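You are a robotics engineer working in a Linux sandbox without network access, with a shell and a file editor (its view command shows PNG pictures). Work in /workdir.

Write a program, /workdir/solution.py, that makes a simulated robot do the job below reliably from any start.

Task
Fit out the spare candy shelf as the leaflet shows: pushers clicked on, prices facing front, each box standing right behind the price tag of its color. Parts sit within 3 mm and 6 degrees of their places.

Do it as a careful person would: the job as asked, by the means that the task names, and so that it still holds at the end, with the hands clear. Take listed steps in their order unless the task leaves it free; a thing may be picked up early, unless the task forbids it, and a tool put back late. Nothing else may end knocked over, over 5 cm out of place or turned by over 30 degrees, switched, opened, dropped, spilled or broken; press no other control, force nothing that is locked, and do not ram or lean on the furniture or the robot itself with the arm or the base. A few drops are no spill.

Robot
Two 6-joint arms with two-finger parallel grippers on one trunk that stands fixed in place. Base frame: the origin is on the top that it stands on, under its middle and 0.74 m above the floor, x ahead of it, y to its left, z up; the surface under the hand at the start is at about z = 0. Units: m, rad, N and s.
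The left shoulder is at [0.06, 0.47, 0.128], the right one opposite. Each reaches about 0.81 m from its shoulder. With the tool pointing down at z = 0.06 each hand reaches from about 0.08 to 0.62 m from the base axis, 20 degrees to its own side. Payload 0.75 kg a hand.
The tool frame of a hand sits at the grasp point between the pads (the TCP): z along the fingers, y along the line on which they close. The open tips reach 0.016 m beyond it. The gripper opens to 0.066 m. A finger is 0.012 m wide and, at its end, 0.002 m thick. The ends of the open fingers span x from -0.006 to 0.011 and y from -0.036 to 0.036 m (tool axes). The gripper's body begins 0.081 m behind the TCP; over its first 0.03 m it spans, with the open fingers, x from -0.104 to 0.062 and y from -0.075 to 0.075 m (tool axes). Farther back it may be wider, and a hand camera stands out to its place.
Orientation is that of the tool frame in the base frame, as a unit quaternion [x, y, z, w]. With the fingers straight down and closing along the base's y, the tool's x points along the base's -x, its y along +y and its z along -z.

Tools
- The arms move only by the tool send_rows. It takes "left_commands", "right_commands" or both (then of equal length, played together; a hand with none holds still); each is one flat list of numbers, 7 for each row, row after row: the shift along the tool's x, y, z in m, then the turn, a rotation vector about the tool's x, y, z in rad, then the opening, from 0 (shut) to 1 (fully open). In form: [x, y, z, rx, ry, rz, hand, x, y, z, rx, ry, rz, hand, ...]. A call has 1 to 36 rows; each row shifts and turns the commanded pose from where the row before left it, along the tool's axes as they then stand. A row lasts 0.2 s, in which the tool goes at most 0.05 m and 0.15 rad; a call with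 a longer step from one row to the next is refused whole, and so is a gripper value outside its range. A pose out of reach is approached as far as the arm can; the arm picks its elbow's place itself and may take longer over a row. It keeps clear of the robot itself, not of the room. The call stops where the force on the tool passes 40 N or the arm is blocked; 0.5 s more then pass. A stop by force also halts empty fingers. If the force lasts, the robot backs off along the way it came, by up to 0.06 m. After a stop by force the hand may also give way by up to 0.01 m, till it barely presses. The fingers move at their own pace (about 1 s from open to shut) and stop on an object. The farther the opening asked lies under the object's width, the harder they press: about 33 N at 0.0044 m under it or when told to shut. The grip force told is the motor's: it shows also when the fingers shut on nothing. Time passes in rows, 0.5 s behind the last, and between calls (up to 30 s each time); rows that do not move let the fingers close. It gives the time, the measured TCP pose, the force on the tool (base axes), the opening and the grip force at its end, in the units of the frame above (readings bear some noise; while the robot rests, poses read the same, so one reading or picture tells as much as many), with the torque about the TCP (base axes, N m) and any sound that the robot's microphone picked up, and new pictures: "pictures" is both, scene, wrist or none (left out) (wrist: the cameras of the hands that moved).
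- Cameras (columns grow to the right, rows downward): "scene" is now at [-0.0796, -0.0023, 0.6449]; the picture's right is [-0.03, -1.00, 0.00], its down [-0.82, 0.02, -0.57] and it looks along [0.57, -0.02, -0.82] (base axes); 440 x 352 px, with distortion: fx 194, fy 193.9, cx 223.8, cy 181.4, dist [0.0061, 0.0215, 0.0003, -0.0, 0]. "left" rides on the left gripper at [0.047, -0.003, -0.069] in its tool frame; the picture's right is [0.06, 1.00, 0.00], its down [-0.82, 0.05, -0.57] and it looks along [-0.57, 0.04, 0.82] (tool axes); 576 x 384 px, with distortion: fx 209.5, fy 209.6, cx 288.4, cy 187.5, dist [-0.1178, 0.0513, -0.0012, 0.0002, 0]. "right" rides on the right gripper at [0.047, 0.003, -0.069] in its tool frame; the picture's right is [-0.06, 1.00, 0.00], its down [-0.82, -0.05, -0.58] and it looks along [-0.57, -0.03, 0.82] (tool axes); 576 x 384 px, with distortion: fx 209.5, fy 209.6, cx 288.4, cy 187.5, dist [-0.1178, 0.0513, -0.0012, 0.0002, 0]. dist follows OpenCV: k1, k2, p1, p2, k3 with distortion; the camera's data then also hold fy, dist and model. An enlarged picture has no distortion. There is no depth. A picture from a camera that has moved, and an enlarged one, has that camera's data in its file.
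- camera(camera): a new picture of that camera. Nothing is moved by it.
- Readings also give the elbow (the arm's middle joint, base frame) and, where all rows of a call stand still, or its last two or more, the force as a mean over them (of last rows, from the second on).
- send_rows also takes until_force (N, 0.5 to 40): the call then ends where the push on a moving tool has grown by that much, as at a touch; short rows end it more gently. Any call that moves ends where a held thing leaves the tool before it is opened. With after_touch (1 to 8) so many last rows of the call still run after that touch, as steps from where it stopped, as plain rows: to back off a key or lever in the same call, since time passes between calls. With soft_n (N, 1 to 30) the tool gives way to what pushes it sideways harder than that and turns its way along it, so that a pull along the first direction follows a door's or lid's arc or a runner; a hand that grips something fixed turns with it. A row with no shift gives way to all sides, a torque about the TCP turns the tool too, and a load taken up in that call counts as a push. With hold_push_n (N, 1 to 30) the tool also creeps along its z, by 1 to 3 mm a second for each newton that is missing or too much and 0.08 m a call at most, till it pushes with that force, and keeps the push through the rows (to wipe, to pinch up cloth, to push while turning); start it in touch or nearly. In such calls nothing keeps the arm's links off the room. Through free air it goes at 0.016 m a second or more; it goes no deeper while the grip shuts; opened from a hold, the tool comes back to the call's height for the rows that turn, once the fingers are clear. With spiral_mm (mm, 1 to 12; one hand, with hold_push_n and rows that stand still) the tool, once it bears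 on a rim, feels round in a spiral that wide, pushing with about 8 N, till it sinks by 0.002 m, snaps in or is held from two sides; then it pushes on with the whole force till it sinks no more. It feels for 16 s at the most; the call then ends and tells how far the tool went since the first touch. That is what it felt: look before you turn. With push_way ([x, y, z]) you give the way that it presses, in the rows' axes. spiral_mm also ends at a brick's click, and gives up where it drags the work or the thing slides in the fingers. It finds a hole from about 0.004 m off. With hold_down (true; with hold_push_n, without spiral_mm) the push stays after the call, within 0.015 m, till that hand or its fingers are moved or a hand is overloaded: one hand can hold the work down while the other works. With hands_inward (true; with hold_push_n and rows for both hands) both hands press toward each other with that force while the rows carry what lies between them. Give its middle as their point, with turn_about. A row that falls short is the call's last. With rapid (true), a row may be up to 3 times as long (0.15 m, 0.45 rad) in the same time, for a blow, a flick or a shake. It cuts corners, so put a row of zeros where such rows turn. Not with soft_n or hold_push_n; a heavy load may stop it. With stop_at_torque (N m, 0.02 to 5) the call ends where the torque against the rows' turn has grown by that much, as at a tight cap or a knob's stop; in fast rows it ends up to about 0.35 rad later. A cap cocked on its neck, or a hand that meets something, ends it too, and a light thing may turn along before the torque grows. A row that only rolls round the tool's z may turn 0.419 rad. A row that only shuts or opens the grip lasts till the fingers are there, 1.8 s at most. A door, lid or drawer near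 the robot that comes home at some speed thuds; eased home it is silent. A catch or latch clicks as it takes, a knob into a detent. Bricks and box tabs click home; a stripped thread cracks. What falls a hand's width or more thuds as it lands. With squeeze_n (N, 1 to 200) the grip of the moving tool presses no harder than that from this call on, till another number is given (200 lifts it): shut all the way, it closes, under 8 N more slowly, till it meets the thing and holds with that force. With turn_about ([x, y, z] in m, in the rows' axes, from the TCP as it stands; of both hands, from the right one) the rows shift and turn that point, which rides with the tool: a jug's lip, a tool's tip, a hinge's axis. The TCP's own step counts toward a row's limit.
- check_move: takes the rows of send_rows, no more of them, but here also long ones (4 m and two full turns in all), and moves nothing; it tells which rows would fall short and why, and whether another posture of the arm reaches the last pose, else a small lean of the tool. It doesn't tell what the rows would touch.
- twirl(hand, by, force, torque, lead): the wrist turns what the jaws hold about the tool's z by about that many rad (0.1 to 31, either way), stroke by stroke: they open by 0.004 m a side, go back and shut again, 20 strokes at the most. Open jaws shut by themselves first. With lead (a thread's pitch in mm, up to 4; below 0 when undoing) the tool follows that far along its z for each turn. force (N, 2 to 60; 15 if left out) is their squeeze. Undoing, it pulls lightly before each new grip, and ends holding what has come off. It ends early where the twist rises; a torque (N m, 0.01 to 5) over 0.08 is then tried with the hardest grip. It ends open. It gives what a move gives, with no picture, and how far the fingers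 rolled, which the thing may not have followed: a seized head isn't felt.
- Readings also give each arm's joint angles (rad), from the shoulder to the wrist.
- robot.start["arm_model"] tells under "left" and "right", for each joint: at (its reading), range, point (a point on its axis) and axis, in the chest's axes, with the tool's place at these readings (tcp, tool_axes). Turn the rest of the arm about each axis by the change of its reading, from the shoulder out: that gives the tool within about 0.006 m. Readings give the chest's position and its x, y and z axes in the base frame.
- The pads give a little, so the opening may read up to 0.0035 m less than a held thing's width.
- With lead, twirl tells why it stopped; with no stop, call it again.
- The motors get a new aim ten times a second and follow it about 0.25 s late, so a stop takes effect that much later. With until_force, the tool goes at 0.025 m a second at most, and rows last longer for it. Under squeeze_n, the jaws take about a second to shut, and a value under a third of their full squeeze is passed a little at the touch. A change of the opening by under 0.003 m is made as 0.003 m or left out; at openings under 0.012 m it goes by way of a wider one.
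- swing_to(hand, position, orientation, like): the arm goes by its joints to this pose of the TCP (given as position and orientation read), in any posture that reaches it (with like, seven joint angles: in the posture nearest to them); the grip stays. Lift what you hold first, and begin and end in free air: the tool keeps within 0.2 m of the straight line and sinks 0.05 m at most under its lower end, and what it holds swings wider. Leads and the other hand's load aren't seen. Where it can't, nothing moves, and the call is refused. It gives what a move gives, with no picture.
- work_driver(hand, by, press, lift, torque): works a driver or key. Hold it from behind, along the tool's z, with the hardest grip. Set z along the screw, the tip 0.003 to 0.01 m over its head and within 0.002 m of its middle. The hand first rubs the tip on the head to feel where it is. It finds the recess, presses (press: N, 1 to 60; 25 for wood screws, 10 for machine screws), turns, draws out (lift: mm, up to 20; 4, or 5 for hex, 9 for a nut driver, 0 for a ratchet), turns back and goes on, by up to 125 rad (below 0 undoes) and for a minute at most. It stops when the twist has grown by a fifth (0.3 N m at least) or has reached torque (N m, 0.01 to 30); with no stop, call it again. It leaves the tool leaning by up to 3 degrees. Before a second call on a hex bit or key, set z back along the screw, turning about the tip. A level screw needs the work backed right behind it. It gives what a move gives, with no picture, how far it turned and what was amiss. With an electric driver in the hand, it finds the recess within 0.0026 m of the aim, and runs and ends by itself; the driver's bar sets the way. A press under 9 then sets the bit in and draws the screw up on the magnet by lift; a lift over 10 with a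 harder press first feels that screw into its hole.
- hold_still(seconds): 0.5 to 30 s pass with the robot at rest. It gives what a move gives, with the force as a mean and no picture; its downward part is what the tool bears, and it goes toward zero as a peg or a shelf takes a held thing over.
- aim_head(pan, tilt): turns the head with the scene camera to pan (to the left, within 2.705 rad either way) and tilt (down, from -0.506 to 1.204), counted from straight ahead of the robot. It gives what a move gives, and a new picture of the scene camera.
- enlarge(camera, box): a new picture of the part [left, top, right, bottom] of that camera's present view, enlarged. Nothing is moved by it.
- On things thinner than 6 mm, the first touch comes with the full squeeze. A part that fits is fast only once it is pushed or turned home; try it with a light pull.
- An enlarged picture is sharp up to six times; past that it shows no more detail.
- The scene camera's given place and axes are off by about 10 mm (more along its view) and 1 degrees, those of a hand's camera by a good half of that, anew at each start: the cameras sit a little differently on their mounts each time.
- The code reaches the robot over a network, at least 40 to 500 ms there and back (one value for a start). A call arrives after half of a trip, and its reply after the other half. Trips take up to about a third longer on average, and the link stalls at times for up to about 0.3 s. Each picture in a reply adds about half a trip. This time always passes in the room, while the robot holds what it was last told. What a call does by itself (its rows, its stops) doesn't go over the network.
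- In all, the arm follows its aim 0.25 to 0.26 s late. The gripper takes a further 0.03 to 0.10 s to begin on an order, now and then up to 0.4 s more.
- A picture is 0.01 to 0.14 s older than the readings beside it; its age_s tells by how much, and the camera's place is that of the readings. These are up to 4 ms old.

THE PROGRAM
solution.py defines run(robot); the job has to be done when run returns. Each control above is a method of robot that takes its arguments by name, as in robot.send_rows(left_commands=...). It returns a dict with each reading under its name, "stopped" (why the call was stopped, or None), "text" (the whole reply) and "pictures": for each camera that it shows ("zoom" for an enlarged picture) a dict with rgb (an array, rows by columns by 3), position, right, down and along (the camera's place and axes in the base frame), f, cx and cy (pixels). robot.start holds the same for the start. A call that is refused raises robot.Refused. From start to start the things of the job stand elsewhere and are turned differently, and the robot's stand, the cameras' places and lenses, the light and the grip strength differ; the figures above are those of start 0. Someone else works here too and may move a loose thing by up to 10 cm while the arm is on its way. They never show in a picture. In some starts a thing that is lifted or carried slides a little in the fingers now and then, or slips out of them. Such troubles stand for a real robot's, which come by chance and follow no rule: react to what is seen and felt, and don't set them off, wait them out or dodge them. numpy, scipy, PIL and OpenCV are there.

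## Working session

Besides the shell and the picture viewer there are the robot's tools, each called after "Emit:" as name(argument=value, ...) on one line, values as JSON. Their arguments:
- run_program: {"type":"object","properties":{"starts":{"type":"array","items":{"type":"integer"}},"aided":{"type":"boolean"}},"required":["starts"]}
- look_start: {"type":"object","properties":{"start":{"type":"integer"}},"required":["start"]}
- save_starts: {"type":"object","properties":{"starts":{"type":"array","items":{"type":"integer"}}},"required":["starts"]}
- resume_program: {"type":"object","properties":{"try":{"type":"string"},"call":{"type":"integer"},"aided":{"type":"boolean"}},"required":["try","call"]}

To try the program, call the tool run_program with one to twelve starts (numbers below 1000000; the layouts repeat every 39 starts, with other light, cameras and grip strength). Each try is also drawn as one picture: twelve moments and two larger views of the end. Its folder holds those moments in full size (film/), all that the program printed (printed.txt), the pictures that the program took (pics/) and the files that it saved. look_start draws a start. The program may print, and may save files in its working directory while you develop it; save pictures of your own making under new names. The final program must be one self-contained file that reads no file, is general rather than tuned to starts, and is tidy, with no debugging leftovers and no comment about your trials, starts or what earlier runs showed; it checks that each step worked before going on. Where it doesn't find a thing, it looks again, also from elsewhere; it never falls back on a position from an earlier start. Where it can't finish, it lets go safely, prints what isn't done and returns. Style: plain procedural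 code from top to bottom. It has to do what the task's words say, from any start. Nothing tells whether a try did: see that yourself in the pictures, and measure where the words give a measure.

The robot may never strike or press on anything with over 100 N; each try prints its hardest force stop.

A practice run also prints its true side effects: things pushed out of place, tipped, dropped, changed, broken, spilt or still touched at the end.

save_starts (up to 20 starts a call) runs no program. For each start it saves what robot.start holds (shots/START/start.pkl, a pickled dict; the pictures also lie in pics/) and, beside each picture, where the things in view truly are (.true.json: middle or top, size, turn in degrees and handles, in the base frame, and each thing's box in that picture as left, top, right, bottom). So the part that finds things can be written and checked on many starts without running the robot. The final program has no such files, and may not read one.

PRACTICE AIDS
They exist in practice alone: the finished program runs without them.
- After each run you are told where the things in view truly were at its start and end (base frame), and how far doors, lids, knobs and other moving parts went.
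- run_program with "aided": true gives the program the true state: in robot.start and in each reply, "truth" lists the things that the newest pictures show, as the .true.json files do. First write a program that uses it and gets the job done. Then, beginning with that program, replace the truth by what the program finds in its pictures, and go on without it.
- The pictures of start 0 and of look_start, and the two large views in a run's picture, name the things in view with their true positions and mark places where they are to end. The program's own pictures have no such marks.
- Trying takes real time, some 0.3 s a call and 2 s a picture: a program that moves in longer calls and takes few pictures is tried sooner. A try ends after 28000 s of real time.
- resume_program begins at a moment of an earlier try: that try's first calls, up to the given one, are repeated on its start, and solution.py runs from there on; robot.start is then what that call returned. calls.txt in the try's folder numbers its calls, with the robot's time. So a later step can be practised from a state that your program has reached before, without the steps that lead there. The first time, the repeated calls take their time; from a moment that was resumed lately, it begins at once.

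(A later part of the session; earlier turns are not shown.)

```bash
cd /workdir && grep -v "view " runs/013_start13/log.txt | cut -c1-120 | head -130
```

```text
['red', 'green', 'yellow'] [146.3 300.4   0.9   0.2  -0.4   0.2]
calibrated True 87.1
calibrated True 139.2
PLAN divider 1.8 [('left', 35)] 139.2
   0052_take divider like 0.93 moved [ 3.7 -0.4  1.   0.  -0.2 -0.1] 144.1
   0056_take divider like 0.92 moved [ 1.2 -1.4  0.5 -1.5 -0.   0.1] 149.2
   closed 0.0023 [ 0.7 -0.1 -0.9  0.   0.1  0. ]
   0060_grip divider like 0.80 moved [-0.5 -0.1  0.6 -1.2 -0.1  0.2] 155.6
    shelf 0.85 [-0.1  0.1  0. ]
   0068_grip divider like 0.58 moved [-4.7 -0.1  1.1  1.  -0.3  0.1] 171.1
    shelf 0.85 [-0.  0. -0.]
   0083_grip divider like 0.56 moved [-0.  -0.1  0.4  0.1 -0.  -0. ] 188.1
     lower [-0.5  0.2 -0.1  0.1  0.6] z 43.8 [-1.1  2.6  0.5] 
     lower [-0.2 -0.3 -0.3  0.1  0.6] z 42.6 [ 0.7 -0.3  1.1] 
     lower [ 0.1 -0.3 -0.4  0.   0.6] z 41.4 [ 1.2 -0.8  1.7] 
     lower [-0.3 -0.5 -0.4  0.   0.6] z 39.3 [ 0.8 -1.5  1.8] 
     lower [-0.2 -0.4 -0.5  0.   0.6] z 38.1 [ 0.9 -0.3  1.4] 
     lower [-0.2 -0.3 -0.4  0.   0.6] z 36.9 [ 0.5 -0.3  1.8] 
     lower [-0.5  0.2 -0.4  0.   0.6] z 34.3 [ 0.6 -0.5  1.6] 
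     lower [-0.3 -0.6 -0.5 -0.   0.4] z 29.2 [ 0.4 -1.9  1.6] 
     lower [-0.2 -0.5 -0.5 -0.   0.4] z 28.0 [ 0.3 -1.6  1.8] 
     lower [-0.5  0.2 -0.5 -0.   0.3] z 25.7 [ 1.  -2.9  1.7] 
     lower [-0.5  0.2 -0.5  0.   0.3] z 25.5 [-1.1  0.2  1.1] 
     lower [-0.  -0.3 -0.6 -0.   0.3] z 23.7 [ 0.1 -1.3  1.8] 
     lower [ 0.1 -0.6 -0.5 -0.   0.3] z 22.2 [-0.7 -1.1  2. ] 
     lower [ 0.1  0.1 -0.5 -0.   0.3] z 19.3 [ 0.9 -2.9  1.3] 
     lower [-0.1 -0.1 -0.5 -0.   0.3] z 18.5 [-1.   0.1  1. ] 
     lower [0.2 0.1 0.4 0.1 0. ] z 12.8 [-3.8  5.6 -0.6] 
     lower [-0.3  0.   0.2  0.1  0. ] z 10.2 [-4.5  6.8 -0.7] 
     lower [0.  0.1 0.2 0.1 0. ] z 8.8 [-5.   6.7 -0.5] 
     lower [-0.  -0.1 -0.1 -0.  -0. ] z 6.2 [ 1.9 -5.2  0.6] 
     lower [-0.  -0.3 -0.1 -0.  -0. ] z 5.5 [ 1.2 -4.8  1.3] 
     lower [ 0.  -0.4 -0.2 -0.1 -0. ] z 5.2 [ 2.7 -6.2  6.1] 
    shelf 0.85 [ 0. -0.  0.]
   0112_done divider like 0.77 off [ 0.8 -0.8  0.  -0.8 -0.   0. ] 226.2
PLAN divider 4.1 [('left', 40)] 226.2
   0115_take divider like 0.87 moved [-1.   0.   0.8  0.9 -0.4 -0.2] 231.8
   0124_take divider like 0.78 moved [-1.7  0.2  0.4  0.2 -0.2 -0. ] 243.8
   closed 0.0023 [-0.2 -0.  -0.2  0.2 -0.1 -0.4]
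   0128_grip divider like 0.72 moved [-2.1  0.4  2.1 -0.9  1.7 -0.7] 249.8
    shelf 0.64 [ 0.  0. -0.]
   0135_grip divider like 0.73 moved [-0.2 -0.3 -2.9  0.1 -1.2 -0.1] 259.5
    shelf 0.63 [-0. -0.  0.]
   0143_grip divider like 0.75 moved [ 0.1  0.2  0.1  0.  -0.  -0. ] 266.3
     lower [ 0.5  0.2 -0.4 -0.   0.2] z 45.3 [  2.7 -13.4  -0.6] 
     lower [ 0.5  0.2 -0.6 -0.   0.3] z 45.3 [ 1.7 -9.5 -0.8] 
     lower [ 0.2 -0.5 -0.7  0.   0.2] z 43.9 [  1.9 -10.7  -0.1] 
     lower [ 0.3  0.8 -0.5 -0.   0.3] z 40.0 [  2.9 -13.2  -0.8] 
     lower [ 0.2 -0.1 -0.7  0.   0.1] z 38.0 [  2.5 -12.3  -0.4] 
     lower [ 0.2 -0.4 -0.9  0.   0.3] z 37.9 [ 1.9 -8.6 -0.1] 
     lower [ 0.1  0.1 -0.7  0.1  0.1] z 33.4 [  2.4 -11.8  -0.8] 
     lower [-1.4 -1.8 -1.1  0.1  0.1] z 32.9 [ 1.  -7.5  0.1] 
     lower [-1.8  0.8 -0.5  0.2 -0.1] z 25.4 [  2.  -10.9  -1.4] 
     lower [ 1.  -0.1 -0.8  0.2 -0. ] z 25.5 [ 1.5 -8.8 -0.5] 
     lower [ 0.1 -0.1 -1.   0.2  0.3] z 23.0 [ 2.7 -9.4 -0.3] 
     lower [ 0.6 -0.4 -1.2 -0.1  0.3] z 21.2 [  3.7 -13.9   1.6] 
     lower [ 1.  -0.2 -1.2 -0.2  0.3] z 19.3 [  3.9 -14.4   1.6] 
     lower [ 1.   0.2 -1.2 -0.3  0.3] z 16.9 [  4.1 -14.4   1.9] 
     lower [-0.2 -0.8 -0.3  0.   0.1] z 15.3 [ 2.9 -9.   2.6] 
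     lower [ 0.1 -0.2 -0.1 -0.   0. ] z 13.8 [-0.5  4.9  3.4] 
     lower [ 0.2 -1.2 -0.2 -0.2 -0. ] z 12.6 [-1.6 10.5  3.8] 
     lower [ 0.6 -0.5 -0.2 -0.2 -0. ] z 12.0 [ 1.5 -8.9  7.2] 
    shelf 0.57 [-0.4  0.7 -0.1]
   0168_grip divider like 0.63 moved [-1.1  0.   0.9 -0.1 -3.7  0.2] 296.8
     lower [-1.6 -0.4 -1.1  3.9 -0.2] z 33.0 [ 0.6 -7.5  0.6] 
     lower [-1.7 -1.4 -1.2  3.9 -0.2] z 32.4 [-4.1 10.7  0.1] 
     lower [-1.9 -0.5 -1.   3.9 -0.5] z 29.0 [-0.9 -8.9  1. ] 
     lower [-2.   0.7 -0.7  4.  -0.8] z 25.0 [-0.5 -8.2 -0.6] 
     lower [-2.   0.6 -0.8  4.1 -0.9] z 22.2 [-1.4 -7.1 -0.1] 
     lower [-2.   0.2 -1.   4.1 -0.8] z 19.4 [-1.6 -7.3  0.9] 
     lower [-2.2 -0.  -1.2  4.1 -1.1] z 17.8 [-3.4 -8.2  2.8] 
     lower [-0.4 -0.4 -0.2 -0.   0.2] z 17.8 [-6.2  8.   3.2] 
     lower [-0.3 -0.6 -0.1 -0.   0.1] z 17.8 [-9.1 14.   7.2] 
    shelf 0.60 [ 0.6 -0.4  0.1]
   0188_grip divider like 0.75 moved [ 2.5  0.1 -0.7  0.6 -3.  -1.3] 320.6
     lower [-2.9 -1.3 -1.   7.7 -0.4] z 37.4 [ -3.4 -14.6   0.8] 
     lower [-2.7 -1.4 -1.1  7.6 -0.6] z 34.4 [ -3.9 -12.9   1.4] 
     lower [-1.9  0.4 -1.1  7.7 -0.8] z 28.6 [ -3.8 -14.1   0.3] 
     lower [-1.3  0.3 -1.2  7.6 -0.9] z 26.9 [ -4.6 -12.8   1.4] 
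     lower [-0.2 -0.6 -1.5  7.7 -1. ] z 26.7 [ -5.3 -10.2   2.2] 
     lower [-0.1 -0.7 -1.7  7.7 -1. ] z 26.7 [ -5.1 -12.2   3.3] 
     lower [-0.1 -0.8 -1.9  7.6 -0.9] z 26.7 [ -5.4 -11.4   4.7] 
     lower [ 0.  -0.9 -2.2  7.6 -1. ] z 26.6 [ -5.8 -11.6   5.3] 
     lower [ 0.1 -0.7 -2.6  7.6 -1.1] z 26.7 [ -5.6 -12.    6. ] 
    shelf 0.64 [ 8.9 -2.5  1.6]
   0208_grip divider like 0.57 moved [ 1.4  0.9  0.8 -0.2  1.   1.7] 344.0
     lower [-0.1  1.7 -0.8  6.1 -1.7] z 28.8 [-5.3 14.2 -0.3] 
     lower [-0.1  0.1 -0.9  6.1 -1.5] z 26.8 [-5.8 15.   0.3] 
     lower [-0.3 -0.4 -0.9  6.1 -1.4] z 25.7 [-5.4 15.3  0.5] 
     lower [-0.3 -0.7 -0.8  6.2 -1.3] z 24.7 [-6.6 16.   1.7] 
     lower [ 0.2  0.  -0.7  6.  -1.6] z 23.5 [-1.  -9.7  4.1] 
     lower [ 0.3 -0.2 -0.8  5.8 -1.5] z 23.3 [-1.7 -8.9  6.8] 
    shelf 0.61 [ 0.2 -0.1  0. ]
   0222_grip divider like 0.72 moved [-2.1 -0.4 -0.9  0.2  1.  -1.6] 359.8
     lower [-2.4 -0.5 -1.2  5.3 -0.5] z 22.7 [ -0.4 -11.4   0.2] 
     lower [-2.4 -0.9 -1.3  5.4 -0.6] z 22.6 [-0.9 -8.9  0.3] 
     lower [-2.7 -0.6 -1.4  5.3 -0.8] z 21.8 [ -0.8 -13.1   2.1] 
     lower [-2.5 -0.4 -1.6  5.3 -1. ] z 21.7 [ -1.7 -12.8   3.2] 
     lower [-2.6 -0.2 -1.6  5.3 -1.2] z 21.7 [ -2.8 -11.1   4.1] 
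     lower [-2.6 -0.2 -1.6  5.3 -1.2] z 21.7 [-5.5 -2.9  4.6] 
     lower [-1.8 -0.6 -1.8  5.2 -1.5] z 21.2 [-5.2 -6.9  6.4] 
    shelf 0.65 [ 1.9 -1.2  0. ]
   0236_grip divider like 0.72 moved [ 0.3 -0.1 -0.3  0.3 -0.8 -0.8] 374.7
     lower [-2.3 -1.7 -2.1  6.7 -0.8] z 33.1 [-9.2 12.   0.9] 
     lower [-1.  -0.2 -1.7  6.5 -1.2] z 28.8 [ -4.2 -10.    1.8] 
     lower [-1.1  0.  -1.7  6.5 -1.2] z 26.3 [ -3.8 -12.3   2.8] 
     lower [-0.9 -0.2 -1.8  6.5 -1.3] z 26.3 [-6.3 -2.9  2.8] 
     lower [ 0.2 -1.1 -2.1  6.4 -1.3] z 26.0 [-5.6 -7.6  3.9] 
     lower [ 0.3 -1.3 -2.3  6.4 -1.4] z 26.1 [ -4.4 -11.6   5.3] 
     lower [ 0.3 -0.9 -2.5  6.5 -1.6] z 26.0 [ -4.7 -11.3   5.7] 
     lower [ 0.3 -0.8 -2.8  6.4 -1.7] z 25.9 [ -5.  -11.5   6.3] 
    shelf 0.64 [ 4.8 -2.4  0.4]
   0255_grip divider like 0.74 moved [-0.4 -0.4 -0.1 -0.5  1.4  1.5] 396.8
     lower [ 2.   0.8 -1.4  5.2 -2.4] z 28.4 [-8.6 14.7  0.4] 
     lower [ 2.1  0.6 -1.5  5.1 -2.2] z 25.7 [-7.2 11.8  1. ] 
     lower [ 2.1 -0.4 -1.8  5.1 -1.9] z 25.6 [-3.5 -1.4  2.2] 
     lower [ 2.2 -0.4 -1.9  4.9 -1.9] z 23.7 [-3.  -2.1  3. ] 
     lower [ 2.2 -0.2 -1.9  4.8 -1.7] z 22.6 [-2.5 -1.1  2.7] 
     lower [ 2.5 -0.6 -2.2  4.4 -1.6] z 21.6 [-1.1 -7.5  6. ] 
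    shelf 0.59 [ 4.1 -2.4  0. ]
   0271_grip divider like 0.71 moved [-0.5  0.2  0.5 -0.1 -1.   0.2] 415.1
     lower [-3.2 -1.4 -1.3  5.5 -1.4] z 32.4 [-6.4 16.6 -0.7] 
     lower [-3.1 -0.5 -1.   5.5 -1.8] z 27.9 [-1.  -9.6  2. ] 
     lower [-3.1 -0.2 -0.9  5.5 -2. ] z 25.8 [ -1.5 -10.2   2.1] 
     lower [-3.  -0.3 -1.   5.5 -2.1] z 25.5 [ -1.9 -11.    4.3] 
     lower [-3.1 -0.4 -1.   5.5 -2.1] z 25.5 [-6.6  4.1  2.3] 
     lower [-2.  -1.1 -1.3  5.5 -2.5] z 25.4 [-3.3 -9.7  6.4] 
     lower [-1.  -1.9 -1.6  5.5 -2.7] z 25.2 [-3.9 -9.   6.8] 
    shelf 0.65 [ 4.4 -3.5 -0.1]
   0286_grip divider like 0.72 moved [ 0.4  0.3 -0.3  0.8  0.9 -1.8] 431.5
```

```bash
cd /workdir && ls && wc -l src/*.py && cat build.py && cat src/a_geometry.py src/b_shapes.py
```

```text
ba.pkl
ba2.pkl
ba3.pkl
ba4.pkl
ba5.pkl
build.py
cal.pkl
dev
m1.png
m2.png
m3.png
m4.png
montage.py
pics
runs
scene.pkl
shots
solution.py
src
start0
  107 src/a_geometry.py
  154 src/b_shapes.py
  270 src/c_vision.py
  257 src/d_motion.py
  201 src/e_find.py
  347 src/f_skills.py
   67 src/g_main.py
   46 src/z_debug.py
 1449 total
import glob,sys
final='final' in sys.argv
src=''.join(open(f).read() for f in sorted(glob.glob('/workdir/src/[a-%s]_*.py'%('y' if final else 'z'))))
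if final: src=''.join(l for l in src.splitlines(True) if not l.rstrip().endswith('#dbg'))
for f in sys.argv[1:]:
    if f.endswith('.py'): src+='\n\n'+open(f).read()
open('/workdir/solution.py','w').write(src);compile(src,'solution.py','exec');print(len(src.splitlines()),'lines')
"""Fits out the spare candy shelf: dividers, pushers, price tags and boxes, in the leaflet's order.

Poses are 4 x 4 matrices in a world frame that lies on the table, close to the robot's base frame.
"""
import itertools

import cv2
import numpy as np
from scipy.optimize import least_squares
from scipy.spatial import ConvexHull
from scipy.spatial.transform import Rotation

MM = 0.001
DEG = np.pi / 180
X, Y, Z = np.eye(3)
inv = np.linalg.inv
norm = np.linalg.norm


# ---------------------------------------------------------------- poses

def shift(x=0.0, y=0.0, z=0.0):
    T = np.eye(4)
    T[:3, 3] = x, y, z
    return T


def turn(axis, angle):
    """Turn about the axis 0, 1 or 2; many angles give many poses."""
    i, j = (axis + 1) % 3, (axis + 2) % 3
    T = np.tile(np.eye(4), np.shape(angle) + (1, 1))
    T[..., i, i] = T[..., j, j] = np.cos(angle)
    T[..., j, i] = np.sin(angle)
    T[..., i, j] = -np.sin(angle)
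    return T


def frame(rotation, position=(0, 0, 0)):
    T = shift(*position)
    T[:3, :3] = rotation
    return T


def from_step(step):
    """Pose from a shift and a rotation vector."""
    return frame(cv2.Rodrigues(np.array(step[3:], float))[0], step[:3])


def to_step(T):
    return np.r_[T[:3, 3], Rotation.from_matrix(T[:3, :3]).as_rotvec()]


def apply(T, points):
    return np.asarray(points) @ np.swapaxes(T[..., :3, :3], -1, -2) + T[..., None, :3, 3]


def unit(v):
    return v / np.maximum(norm(v, axis=-1, keepdims=True), 1e-12)


def spread(shifts, turns):
    """Six tolerances from millimetres and degrees."""
    return np.r_[np.ones(3) * shifts * MM, np.ones(3) * turns * DEG]


def adjoint(T):
    """Carries a small step from the frame T to the frame that T is given in."""
    R = T[:3, :3]
    return np.block([[R, np.cross(T[:3, 3], R.T).T], [np.zeros((3, 3)), R]])


# ---------------------------------------------------------------- arm kinematics

HANDS = ('left', 'right')
OTHER = {'left': 'right', 'right': 'left'}
SIDE = {'left': 1, 'right': -1}
SHOULDER = {hand: np.array([0.06, 0.47 * SIDE[hand], 0.128]) for hand in HANDS}
UPPER_ARM, FOREARM, TOOL = 0.30594, 0.3, 0.1998
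JOINT_LOW = np.array([-2.9, -1.55, 0.3, -2.95, 0.25, -2.95])
JOINT_HIGH = np.array([2.9, 1.38, 2.8, 2.95, 2.14, 2.95])
JOINT_ZERO = np.array([0, 0.1957, -0.1957, 0, -0.0005, 0])
DOWN = turn(1, np.pi)
OPENING = 0.066


def links(hand, q):
    """Frames of the elbow, the wrist and the tool at the joint angles q."""
    q = np.moveaxis(q, -1, 0)
    elbow = shift(*SHOULDER[hand]) @ turn(2, q[0]) @ turn(1, q[1]) @ shift(z=UPPER_ARM)
    wrist = elbow @ turn(1, q[2]) @ shift(z=FOREARM)
    return elbow, wrist, wrist @ turn(2, q[3]) @ turn(1, q[4]) @ turn(2, q[5]) @ shift(z=TOOL)


def angles(hand, T):
    """Joint angles of a tool pose. Out of reach, the elbow comes out straight."""
    w = np.moveaxis(T[..., :3, 3] - T[..., :3, 2] * TOOL - SHOULDER[hand], -1, 0)
    bend = np.arccos(np.clip(((w * w).sum(0) - UPPER_ARM ** 2 - FOREARM ** 2) / (2 * UPPER_ARM * FOREARM), -1, 1))
    waist = np.arctan2(w[1], w[0])
    lean = np.arctan2(np.hypot(w[0], w[1]), w[2]) - np.arctan2(FOREARM * np.sin(bend), UPPER_ARM + FOREARM * np.cos(bend))
    M = turn(1, -lean - bend) @ turn(2, -waist) @ T
    return np.stack([waist, lean, bend, np.arctan2(M[..., 1, 2], M[..., 0, 2]), np.arccos(np.clip(M[..., 2, 2], -1, 1)),
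                     np.arctan2(M[..., 2, 1], -M[..., 2, 0])], -1)


def joint_room(q):
    """Distance to the nearest joint limit."""
    return np.minimum(q - JOINT_LOW, JOINT_HIGH - q).min(-1)


# ---------------------------------------------------------------- shapes of the things (millimetres)

FACES = 10


def solid(points, edges='outline', rounding=0.5, sign=1, weight=1.0, opaque=True):
    """A convex piece. Its edges show as 'outline', 'all', 'top' or 'none'; sign -1 is darker than its ground."""
    points = np.array(points, float) * MM
    planes = ConvexHull(points).equations
    planes = planes[np.unique(np.round(planes, 5) + 0.0, axis=0, return_index=True)[1]]
    return dict(points=points, planes=planes, edges=edges, rounding=rounding * MM, sign=sign, weight=weight, opaque=opaque)


def block(xs, ys, zs, **looks):
    return solid(list(itertools.product(xs, ys, zs)), **looks)


def prism(outline, ys, **looks):
    return solid([(x, y, z) for x, z in outline for y in ys], **looks)


def edge_samples(piece, spacing):
    """Rows of place, direction, both face normals and the looks, along the edges of a piece."""
    rows = []
    for a, b in itertools.combinations(piece['planes'][np.argsort(-piece['planes'][:, 2])], 2):
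        ends = piece['points'][(abs(piece['points'] @ np.c_[a[:3], b[:3]] + [a[3], b[3]]) < 1e-6).all(1)]
        if len(ends) < 2 or (piece['edges'] == 'top' and a[2] < 0.5):
            continue
        length = norm(ends[1] - ends[0])
        if length < 0.0025 or a[:3] @ b[:3] > 0.9:
            continue
        count = max(2, int(length / spacing + 0.4))
        margin = min(0.25, (piece['rounding'] + 0.0005) / length)
        inset = piece['rounding'] * (a[:3] + b[:3]) / (1 + a[:3] @ b[:3])
        for share in margin + (1 - 2 * margin) * (np.arange(count) + 0.5) / count:
            rows.append([*(ends[0] + (ends[1] - ends[0]) * share - inset), *unit(ends[1] - ends[0]), *a[:3], *b[:3],
                         piece['rounding'], piece['sign'], piece['weight'], piece['edges'] != 'outline', piece['edges'] == 'top'])
    return rows


def rest_poses(corners, middle):
    """Upright first, then the other ways in which a thing lies firmly on a level top, its middle over the origin."""
    planes = solid(corners / MM)['planes']
    poses = [shift(*-middle[:2])]
    for plane in planes[abs(planes[:, 2]) < 0.99]:
        height = -(plane[:3] @ middle + plane[3])
        if np.sort(-(planes[:, :3] @ middle + planes[:, 3]) / np.maximum(planes[:, :3] @ plane[:3], 1e-6))[0] > height - 1e-6:
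            R = Rotation.align_vectors([-Z], [plane[:3]])[0].as_matrix()
            pose = frame(R, height * Z - R @ middle)
            foot = apply(pose, corners)
            if np.linalg.svd(foot[foot[:, 2] < 1e-5, :2])[1][1] > 0.2 * height:
                poses.append(pose)
    return poses


def shape(pieces, spacing=0.003, colour='white', tint=(0.33, 0.33, 0.33), lax=0.0):
    """A thing made of convex pieces. Its colour stands out by tint; lax lets edges of any other contrast count."""
    rows = np.array([row for piece in pieces if piece['edges'] != 'none' for row in edge_samples(piece, spacing)])
    opaque = [piece for piece in pieces if piece['opaque']]
    corners = np.concatenate([piece['points'] for piece in opaque])
    middle = np.average([piece['points'].mean(0) for piece in opaque], 0, [ConvexHull(piece['points']).volume for piece in opaque])
    return dict(points=rows[:, :3], along=rows[:, 3:6], upper=rows[:, 6:9], lower=rows[:, 9:12], rounding=rows[:, 12],
                sign=rows[:, 13], weight=rows[:, 14], creased=rows[:, 15] > 0, top=rows[:, 16] > 0,
                planes=np.array([np.resize(piece['planes'], (FACES, 4)) for piece in opaque]),
                pieces=[piece['points'] for piece in opaque], corners=corners, middle=middle,
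                rests=rest_poses(corners, middle), colour=colour, tint=np.array(tint, np.float32), lax=lax)


TRAY_FLOOR, RIM = 0.004, 0.018
LANES = (81, 0, -81)
GUIDES = (40.5, -40.5)
BOX_X = -85.9
FLOOR, STUD_X, PAD_TOP, STUD_TOP, HOLDER_X, HOLDER_TOP, REAR_GUIDE_TOP = 5, 60, 8.8, 16, -107.5, 20, 39.6


def shelf_shape():
    """x points to the back wall, y to the left; the origin lies under the middle of the floor."""
    wall = dict(rounding=0.6, sign=0, weight=0.5)
    pieces = [block((-103, 103), (-123, 123), (0.3, FLOOR), edges='none'),
              block((100, 103), (-123, 123), (0.3, 59.7), **wall), block((-103, -100), (-123, 123), (0.3, 21.8), **wall)]
    for side in (1, -1):
        pieces.append(prism([(-103, 0.3), (103, 0.3), (103, 43.5), (-98.2, 43.5), (-103, 21.8)], (120 * side, 123 * side), **wall))
        for y in GUIDES:
            post = (y + 1.8 * side, y + 5 * side)
            pieces.append(block((92, 100), post, (FLOOR, REAR_GUIDE_TOP), edges='top', rounding=0.6))
            pieces.append(block((-100, -92), post, (FLOOR, 21.8), edges='top', rounding=0.6))
    for y in LANES:
        pieces += [block((-88, 100), (y - 3, y + 3), (FLOOR - 1, FLOOR), edges='top', rounding=0, sign=-1, opaque=False),
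                   block((STUD_X - 15, STUD_X + 15), (y - 13, y + 13), (FLOOR, PAD_TOP), rounding=0.8, sign=-1),
                   block((STUD_X - 6.1, STUD_X + 6.1), (y - 6.1, y + 6.1), (PAD_TOP, 15.8), edges='top', rounding=1),
                   block((-111.9, -103), (y - 28.8, y + 28.8), (0, 19.8), rounding=0.8, sign=-1),
                   block((HOLDER_X - 1.9, HOLDER_X + 1.9), (y - 25.5, y + 25.5), (19, 20.1), edges='top', rounding=0, sign=-1,
                         opaque=False),
                   block((103, 123.6), (y - 21.8, y + 21.8), (6.5, 49.6), rounding=2.5, sign=-1, weight=0.5)]
    return shape(pieces)


TINTS = {'red': (0.6, -0.9, 0.0), 'green': (-0.7, 0.7, 0.0), 'yellow': (0.0, 0.7, -0.7)}
SHELF = shelf_shape()
LEAFLET = shape([prism([(0, 0), (3, 0), (156, 263.5), (153, 265)], (-210, 210))], 0.008, tint=(0.0, 0.3, 0.7), lax=0.5)
DIVIDER = shape([prism([(-99.5, 4), (-95.5, 0), (95.5, 0), (99.5, 4), (99.5, 53), (94.5, 58), (-94.5, 58), (-99.5, 53)], (-1.5, 1.5),
                       sign=0, weight=0.5),
                 block((-93, 93), (-1.5, 1.5), (57, 58), edges='top', opaque=False)])
PUSHER = shape([block((-20.2, -16.4), (-28, 28), (0, 64), rounding=1.4),
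                block((-16.4, 16.5), (-15, 15), (0, 14), edges='all', rounding=1.4),
                prism([(-16.4, 14), (11.4, 14), (-16.4, 40.2)], (-2, 2), edges='all')], 0.002, tint=(0.1, 0.3, 0.6), lax=0.4)
TAGS = {colour: shape([block((-1.5, 1.5), (-25, 25), (0, 38))], 0.002, colour, tint, 0.15) for colour, tint in TINTS.items()}
BOXES = {colour: shape([block((-13, 13), (-31, 31), (0, 92), edges='all')], 0.003, colour, tint, 0.3) for colour, tint in TINTS.items()}


def plane_distance(planes, points):
    """Distance of each point from the nearest piece, below zero inside it."""
    flat = planes.reshape(-1, 4).astype(np.float32)
    heights = flat[:, :3] @ points.reshape(-1, 3).T.astype(np.float32) + flat[:, 3:]
    return heights.reshape(len(planes), FACES, -1).max(1).min(0).reshape(points.shape[:-1])


# ---------------------------------------------------------------- the robot as a set of balls (x, y, z, radius)

TIP = 0.016
PALM = np.array([(x, y, -86, 19) for x in (-6, 6) for y in range(-60, 61, 20)]
                + [(30, 0, -86, 14), (50, 0, -80, 15), (-45, 0, -118, 22), (-70, 0, -116, 29), (-88, 0, -108, 29)]
                + [(0, 0, z, 36) for z in (-120, -145, -170, -198)]) * MM
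FINGER_BALLS = 78


def hand_balls(width):
    """The gripper in its tool frame, fingers first."""
    back = np.array([1.5, 4, 7, 10.5, 14.5, 19, 24.5, 31, 39, 48, 58, 68, 80]) * MM
    radius = np.clip(0.0008 + 0.195 * back, 0.0015, 0.0105)
    reach = np.minimum(0.006 + 0.36 * back, 0.029) - radius
    fingers = [np.c_[0.002 + rib * reach, side * (width / 2 + 0.085 * back + radius), TIP - back, radius]
               for side in (1, -1) for rib in (-1, 0, 1)]
    return np.concatenate(fingers + [PALM])


def moved(T, balls):
    centres = apply(T, balls[..., :3])
    return np.concatenate([centres, np.broadcast_to(balls[..., 3:], centres.shape[:-1] + (1,))], -1)


def arm_balls(hand, q):
    elbow, wrist, _ = links(hand, q)
    upper = np.array([(-0.03, 0, -back, 0.048) for back in (0, 0.05, 0.1, 0.15, 0.2, 0.25)])
    fore = np.array([(0, 0, -back, 0.04) for back in (0.03, 0.07, 0.11, 0.15, 0.19, 0.23, 0.27)])
    return np.concatenate([moved(elbow, upper), moved(wrist, fore)], -2)


def ball_gap(a, b):
    """Least gap between two sets of balls; a may hold many sets."""
    squares = (a[..., :3] ** 2).sum(-1)[..., None] + (b[:, :3] ** 2).sum(-1) - 2 * a[..., :3] @ b[:, :3].T
    return (np.sqrt(np.maximum(squares, 0)) - a[..., 3:] - b[:, 3]).min((-1, -2))
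```

```bash
cd /workdir && cat src/c_vision.py
```

```text
# ---------------------------------------------------------------- fitting shapes to pictures

def camera_place(picture):
    axes = np.c_[picture['right'], picture['down'], picture['along']]
    return frame(Rotation.from_matrix(axes).as_matrix(), picture['position'])


def make_view(picture, T, balls):
    """An enlarged picture, the camera's pose, and the robot's balls that may hide things in it."""
    return dict(rgb=picture['rgb'].astype(np.float32), f=picture['f'], centre=np.array([picture['cx'], picture['cy']]) - 0.5,
                T=T, balls=balls[norm(balls[:, :3] - T[:3, 3], axis=1) > balls[:, 3] + 0.006], blurs={})


def blurred(view, step):
    if step not in view['blurs']:
        view['blurs'][step] = cv2.GaussianBlur(view['rgb'], (0, 0), 0.8 * step)
    return view['blurs'][step]


def project(view, points):
    """Pixels of points that are given in the camera's frame."""
    return points[..., :2] / np.maximum(points[..., 2:], 1e-3) * view['f'] + view['centre']


def pixels(view, points):
    return project(view, apply(inv(view['T']), points))


def at_height(view, uv, z):
    """The point at the height z that is seen at a pixel."""
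    way = np.append((uv - view['centre']) / view['f'], np.ones(np.shape(uv)[:-1] + (1,)), -1) @ view['T'][:3, :3].T
    return view['T'][:3, 3] + way * (z - view['T'][2, 3]) / np.minimum(way[..., 2:], -1e-3)


def sample(image, uv):
    uv = uv.astype(np.float32)
    return cv2.remap(image, uv[..., 0], uv[..., 1], cv2.INTER_LINEAR, borderMode=cv2.BORDER_REPLICATE)


def behind_pieces(planes, eye, points, grow, skip):
    """Which points do the pieces, grown a little, hide from the eye? The first bit of each ray doesn't count."""
    ways = (eye - points).T.astype(np.float32)
    flat = planes.reshape(-1, 4).astype(np.float32)
    rate = flat[:, :3] @ ways
    share = -(flat[:, :3] @ points.T.astype(np.float32) + flat[:, 3:] - grow) / np.where(abs(rate) < 1e-9, 1e-9, rate)
    enter = np.where(rate < -1e-9, share, -9).reshape(len(planes), FACES, -1).max(1)
    leave = np.where(rate >= -1e-9, share, 9).reshape(len(planes), FACES, -1).min(1)
    return (np.maximum(enter, skip / norm(ways, axis=0)) < np.minimum(leave, 1)).any(0)


def behind_balls(balls, eye, points):
    centres = balls[:, :3] - eye
    depth = np.clip(unit(points - eye) @ centres.T, 0, norm(points - eye, axis=1)[:, None])
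    misses = (centres ** 2).sum(1) - 2 * depth * (unit(points - eye) @ centres.T) + depth ** 2
    return (misses < (balls[:, 3] + 0.002) ** 2).any(1)


def seen_edges(model, T, view, others):
    """The edge points of a shape at the pose T that a view shows, with pixels, outward normals and weights."""
    to_camera = inv(view['T']) @ T
    eye = inv(to_camera)[:3, 3]
    ray = unit(eye - model['points'])
    upper, lower = (model['upper'] * ray).sum(1), (model['lower'] * ray).sum(1)
    least = np.minimum(upper, lower)
    crease = (least > 0) & model['creased']
    keep = np.where(least > 0, np.where(crease, least > 0.02, least < 0.03), np.maximum(upper, lower) > 0)
    keep &= (~model['top'] | (upper > 0.15)) & (abs((model['along'] * ray).sum(1)) < 0.97)
    out = unit(np.cross(model['along'], ray))
    out *= np.sign((out * (model['lower'] + np.where(crease, -1, 1)[:, None] * model['upper'])).sum(1))[:, None]
    ridge = unit(model['upper'] * np.where(model['top'], 0.3, 1)[:, None] + model['lower'])
    points = model['points'] + model['rounding'][:, None] * np.where(crease[:, None], ridge, out)
    local = apply(to_camera, points)
    uv = project(view, local)
    keep &= (local[:, 2] > 0.02) & (uv > 4).all(1) & (uv < np.array(view['rgb'].shape[1::-1]) - 5).all(1)
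    i = np.flatnonzero(keep)
    if len(i):
        i = i[~behind_pieces(model['planes'], eye, points[i], -0.0003, 0.0012)]
    if len(i) and len(view['balls']):
        i = i[~behind_balls(view['balls'], view['T'][:3, 3], apply(T, points[i]))]
    if len(i) and len(others):
        i = i[~behind_pieces(others, view['T'][:3, 3], apply(T, points[i]), 0.0005, 0.002)]
    along = unit(project(view, apply(to_camera, points[i] + 1e-4 * model['along'][i])) - uv[i])
    normal = np.c_[-along[:, 1], along[:, 0]]
    normal *= np.sign(((project(view, apply(to_camera, points[i] + 1e-4 * out[i])) - uv[i]) * normal).sum(1))[:, None]
    inner = crease[i] & ~model['top'][i]
    return dict(points=points[i], uv=uv[i], normal=normal, inner=inner, sign=np.where(inner, 0, model['sign'][i]),
                weight=model['weight'][i] * np.where(inner, 0.3, 1))


def find_edges(model, view, edges, reach):
    """How many pixels each edge lies from where it is expected, and how clear it is."""
    step = 1 if reach < 9 else 2 if reach < 20 else 4
    count = int(np.ceil(reach / step)) + 2
    offsets = np.arange(-count, count + 1.0) * step
    uv = edges['uv'][:, None] + offsets[:, None] * edges['normal'][:, None]
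    along = edges['normal'][:, None, ::-1] * [step, -step]
    profile = sum(sample(blurred(view, step), uv + k * along) for k in (-1.5, 0, 1.5)) / 3
    drop = profile[:, :-2] - profile[:, 2:]
    strength = np.maximum(drop @ model['tint'] * edges['sign'][:, None],
                          norm(drop, axis=2) * 0.6 * np.where(edges['sign'], model['lax'], 1)[:, None])
    level = profile[:, 2:-2].mean(2) + 40
    before, here, after = strength[:, :-2], strength[:, 1:-1], strength[:, 2:]
    peak = (here >= before) & (here > after)
    best = np.arange(len(uv)), (peak * here / (here + 0.15 * level) * np.exp(-0.7 * (offsets[2:-2] / reach) ** 2)).argmax(1)
    fine = 0.5 * (before - after)[best] / np.minimum((before - 2 * here + after)[best], -1e-9)
    return offsets[2:-2][best[1]] + step * np.clip(fine, -0.5, 0.5), peak[best] * np.clip((here[best] / level[best] - 0.025) / 0.1, 0, 1)


def belief(T, axes, tolerances):
    """Information about a pose T, from tolerances along and about the axes of another frame."""
    rows = adjoint(inv(axes) @ T) / tolerances[:, None]
    return rows.T @ rows


def fit(model, T, views, others, prior, reaches=(4, 2.5, 1.5, 1, 0.6), start=None):
    """Refines a pose on the edges in the views; reaches are in millimetres.

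    Gives the pose, the share of its visible edges that were found, and the pose's information matrix.
    """
    expected, share, information = T, 0.0, prior
    T = T if start is None else start
    for reach in reaches:
        found = []
        for view in views:
            edges = seen_edges(model, T, view, others)
            if len(edges['uv']) >= 6:
                scale = view['f'] * MM / np.median(norm(apply(T, edges['points']) - view['T'][:3, 3], axis=1))
                span = np.clip(reach * scale, 2, 48)
                offset, clear = find_edges(model, view, edges, span)
                found.append((view, edges, edges['uv'] + offset[:, None] * edges['normal'], clear * edges['weight'], span, scale))
        if not found:
            return T, 0.0, prior
        for _ in range(3):
            information, slope, matched = prior, prior @ to_step(inv(expected) @ T), 0.0
            for view, edges, goal, weight, span, scale in found:
                to_camera = inv(view['T']) @ T
                local = apply(to_camera, edges['points'])
                error = ((project(view, local) - goal) * edges['normal']).sum(1)
                pull = np.c_[edges['normal'], -(edges['normal'] * local[:, :2]).sum(1) / local[:, 2]] * view['f'] / local[:, 2:]
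                pull = pull @ to_camera[:3, :3]
                rows = np.c_[pull, np.cross(edges['points'], pull)]
                trust = weight / (1 + (error / (0.35 * span)) ** 2) ** 2 / (0.5 * span) ** 2
                information = information + rows.T @ (rows * trust[:, None])
                slope = slope + rows.T @ (trust * error)
                matched += (weight * np.exp(-(error / max(1.2, 0.5 * scale)) ** 2)).sum()
            T = T @ from_step(-np.linalg.solve(information, slope))
        share = matched / (sum(item[1]['weight'].sum() for item in found) + 4)
    return T, share, information


def stain(view, colour):
    """How much each pixel looks like the stuff of a thing, from 0 to 1."""
    if colour not in view:
        image = blurred(view, 1)
        r, g, b = np.moveaxis(np.log(image + 15), -1, 0)
        warm, sunny = r - g, g - b
        if colour == 'red':
            value = np.minimum(warm - 1.6 * sunny - 0.05, warm - 0.15) / 0.15
        elif colour == 'green':
            value = np.minimum(-warm - 0.08, sunny - 0.04) / 0.12
        elif colour == 'yellow':
            value = np.minimum(np.minimum(sunny - 2 * warm - 0.08, sunny - 0.18), 2 * warm + 0.25) / 0.15
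        elif colour == 'grey':
            value = np.minimum((0.2 - (r - b)) / 0.15, (np.percentile(g, 90) - 0.1 - g) / 0.2)
        else:
            value = np.minimum((0.33 - abs(r - b - 0.05)) / 0.12, (b - np.percentile(g, 80) + 0.5) / 0.2)
        view[colour] = np.clip(value, 0, 1)
    return view[colour]


def outline_mask(model, T, view, grow=0):
    mask = np.zeros(view['rgb'].shape[:2], np.uint8)
    for piece in model['pieces']:
        corners = np.clip(pixels(view, apply(T, piece)), -3000, 3000)
        cv2.fillConvexPoly(mask, cv2.convexHull(np.round(corners).astype(np.int32)), 1)
    return cv2.dilate(mask, np.ones((2 * grow + 1,) * 2)) > 0


def slopes(image, step):
    """Soft unit gradients of an image, blurred for a search in steps of so many pixels."""
    soft = cv2.GaussianBlur(image, (0, 0), max(0.7, 0.55 * step))
    gradient = np.dstack([cv2.Sobel(soft, cv2.CV_32F, 1, 0), cv2.Sobel(soft, cv2.CV_32F, 0, 1)]) * max(step, 1.3) / 8
    return gradient / (norm(gradient, axis=2, keepdims=True) + 0.12)


def search(model, poses, view, image, others, span, step, count, across=(X, Y)):
    """Slides the shape in each of the poses over an image that is bright on it; gives the best places."""
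    middle = apply(poses[0], [model['middle']])[0]
    gradient = slopes(image, step * view['f'] / norm(middle - view['T'][:3, 3]))
    line = np.arange(-span, span + 1e-6, step)
    slides = np.array(list(itertools.product(line, line))) @ np.array(across)
    flow = pixels(view, middle + slides) - pixels(view, middle[None])
    results = []
    for T in poses:
        edges = seen_edges(model, T, view, others)
        i = np.flatnonzero(~edges['inner'])
        i = i[::len(i) // 90 + 1]
        if len(i) > 8:
            drop = -(sample(gradient, edges['uv'][i] + flow[:, None]) * edges['normal'][i]).sum(2)
            drop = np.where(edges['sign'][i], np.maximum(drop * edges['sign'][i], 0), abs(drop))
            score = (drop ** 2 @ edges['weight'][i]) / (edges['weight'][i].sum() + 10)
            results.append((score.max(), shift(*slides[score.argmax()]) @ T))
    return [T for _, T in sorted(results, key=lambda result: -result[0])[:count]]


def likeness(model, T, views, others):
    """How well the views bear out a shape at the pose T: its edges are there, with its colour inside them."""
    scores, weights = [0.0], [8.0]
    for view in views:
        edges = seen_edges(model, T, view, others)
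        if len(edges['uv']) >= 6:
            scale = view['f'] * MM / norm(apply(T, [model['middle']])[0] - view['T'][:3, 3])
            offset, clear = find_edges(model, view, edges, max(2, 1.5 * scale))
            inside = edges['uv'] - edges['normal'] * np.clip(1.3 * scale, 1, 3)
            lining = np.where(edges['sign'], sample(stain(view, model['colour']), inside[None])[0], 1)
            scores += list(clear * np.exp(-(offset / max(1.2, 0.8 * scale)) ** 2) * (0.3 + 0.7 * lining))
            weights += list(edges['weight'])
    return np.average(scores, weights=weights)


def blob_guesses(model, rests, view, free, others):
    """Poses of a thing that suit the patches of its colour among the free pixels."""
    image = stain(view, model['colour']) * free
    patch = cv2.morphologyEx((image > 0.5).astype(np.uint8), cv2.MORPH_CLOSE, np.ones((3, 3)))
    depth = cv2.distanceTransform(patch, cv2.DIST_L2, 3)
    size = norm(np.ptp(model['corners'], axis=0))
    guesses = []
    for _ in range(14):
        row, column = np.unravel_index(depth.argmax(), depth.shape)
        if depth[row, column] < 1.5:
            break
        uv = np.array([column, row], float)
        radius = 0.3 * size * view['f'] / norm(at_height(view, uv, 0.02) - view['T'][:3, 3])
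        cv2.circle(depth, (int(column), int(row)), int(max(radius, depth[row, column])), 0, -1)
        for rest in rests:
            spot = at_height(view, uv, apply(rest, [model['middle']])[0, 2] + TRAY_FLOOR)
            poses = shift(*spot[:2], TRAY_FLOOR) @ turn(2, np.arange(0, 360 if model is PUSHER else 180, 9) * DEG) @ rest
            guesses += search(model, poses, view, 1.5 * stain(view, model['colour']), others, 0.4 * size, 0.0025, 3)
    return guesses


def line_guesses(model, rests, view, free):
    """Poses of a divider that put one of its long edges on a straight line in the picture."""
    lines = cv2.createLineSegmentDetector().detect(blurred(view, 1)[..., 2].astype(np.uint8))[0]
    guesses = []
    for ends in [] if lines is None else lines.reshape(-1, 2, 2):
        for rest in rests if free[tuple(ends.mean(0)[::-1].astype(int))] else []:
            corners = apply(rest, model['corners'])
            a, b = at_height(view, ends, corners[:, 2].max() + TRAY_FLOOR)
            length = norm(b - a)
            if 0.08 < length < 0.23:
                line = shift(*(a + b)[:2] / 2, TRAY_FLOOR) @ turn(2, np.arctan2(*(b - a)[1::-1]))
                guesses += [line @ shift(x, y) @ rest for x in {0, 0.098 - length / 2, length / 2 - 0.098}
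                            for y in (corners[:, 1].min(), corners[:, 1].max())]
    return guesses


def best_poses(model, guesses, views, others, tolerances):
    """The guesses that fit best, refined, as pairs of likeness and pose."""
    results = []
    for T in guesses:
        middle = shift(*apply(T, [model['middle']])[0])
        prior = belief(T, middle, tolerances)
        T = fit(model, T, views, others, prior, (6, 4, 2.5))[0]
        if likeness(model, T, views, others) > 0.2:
            T = fit(model, T, views, others, prior, (2.5, 1.5, 1))[0]
            results.append((likeness(model, T, views, others), T))
    return sorted(results, key=lambda result: -result[0])
```

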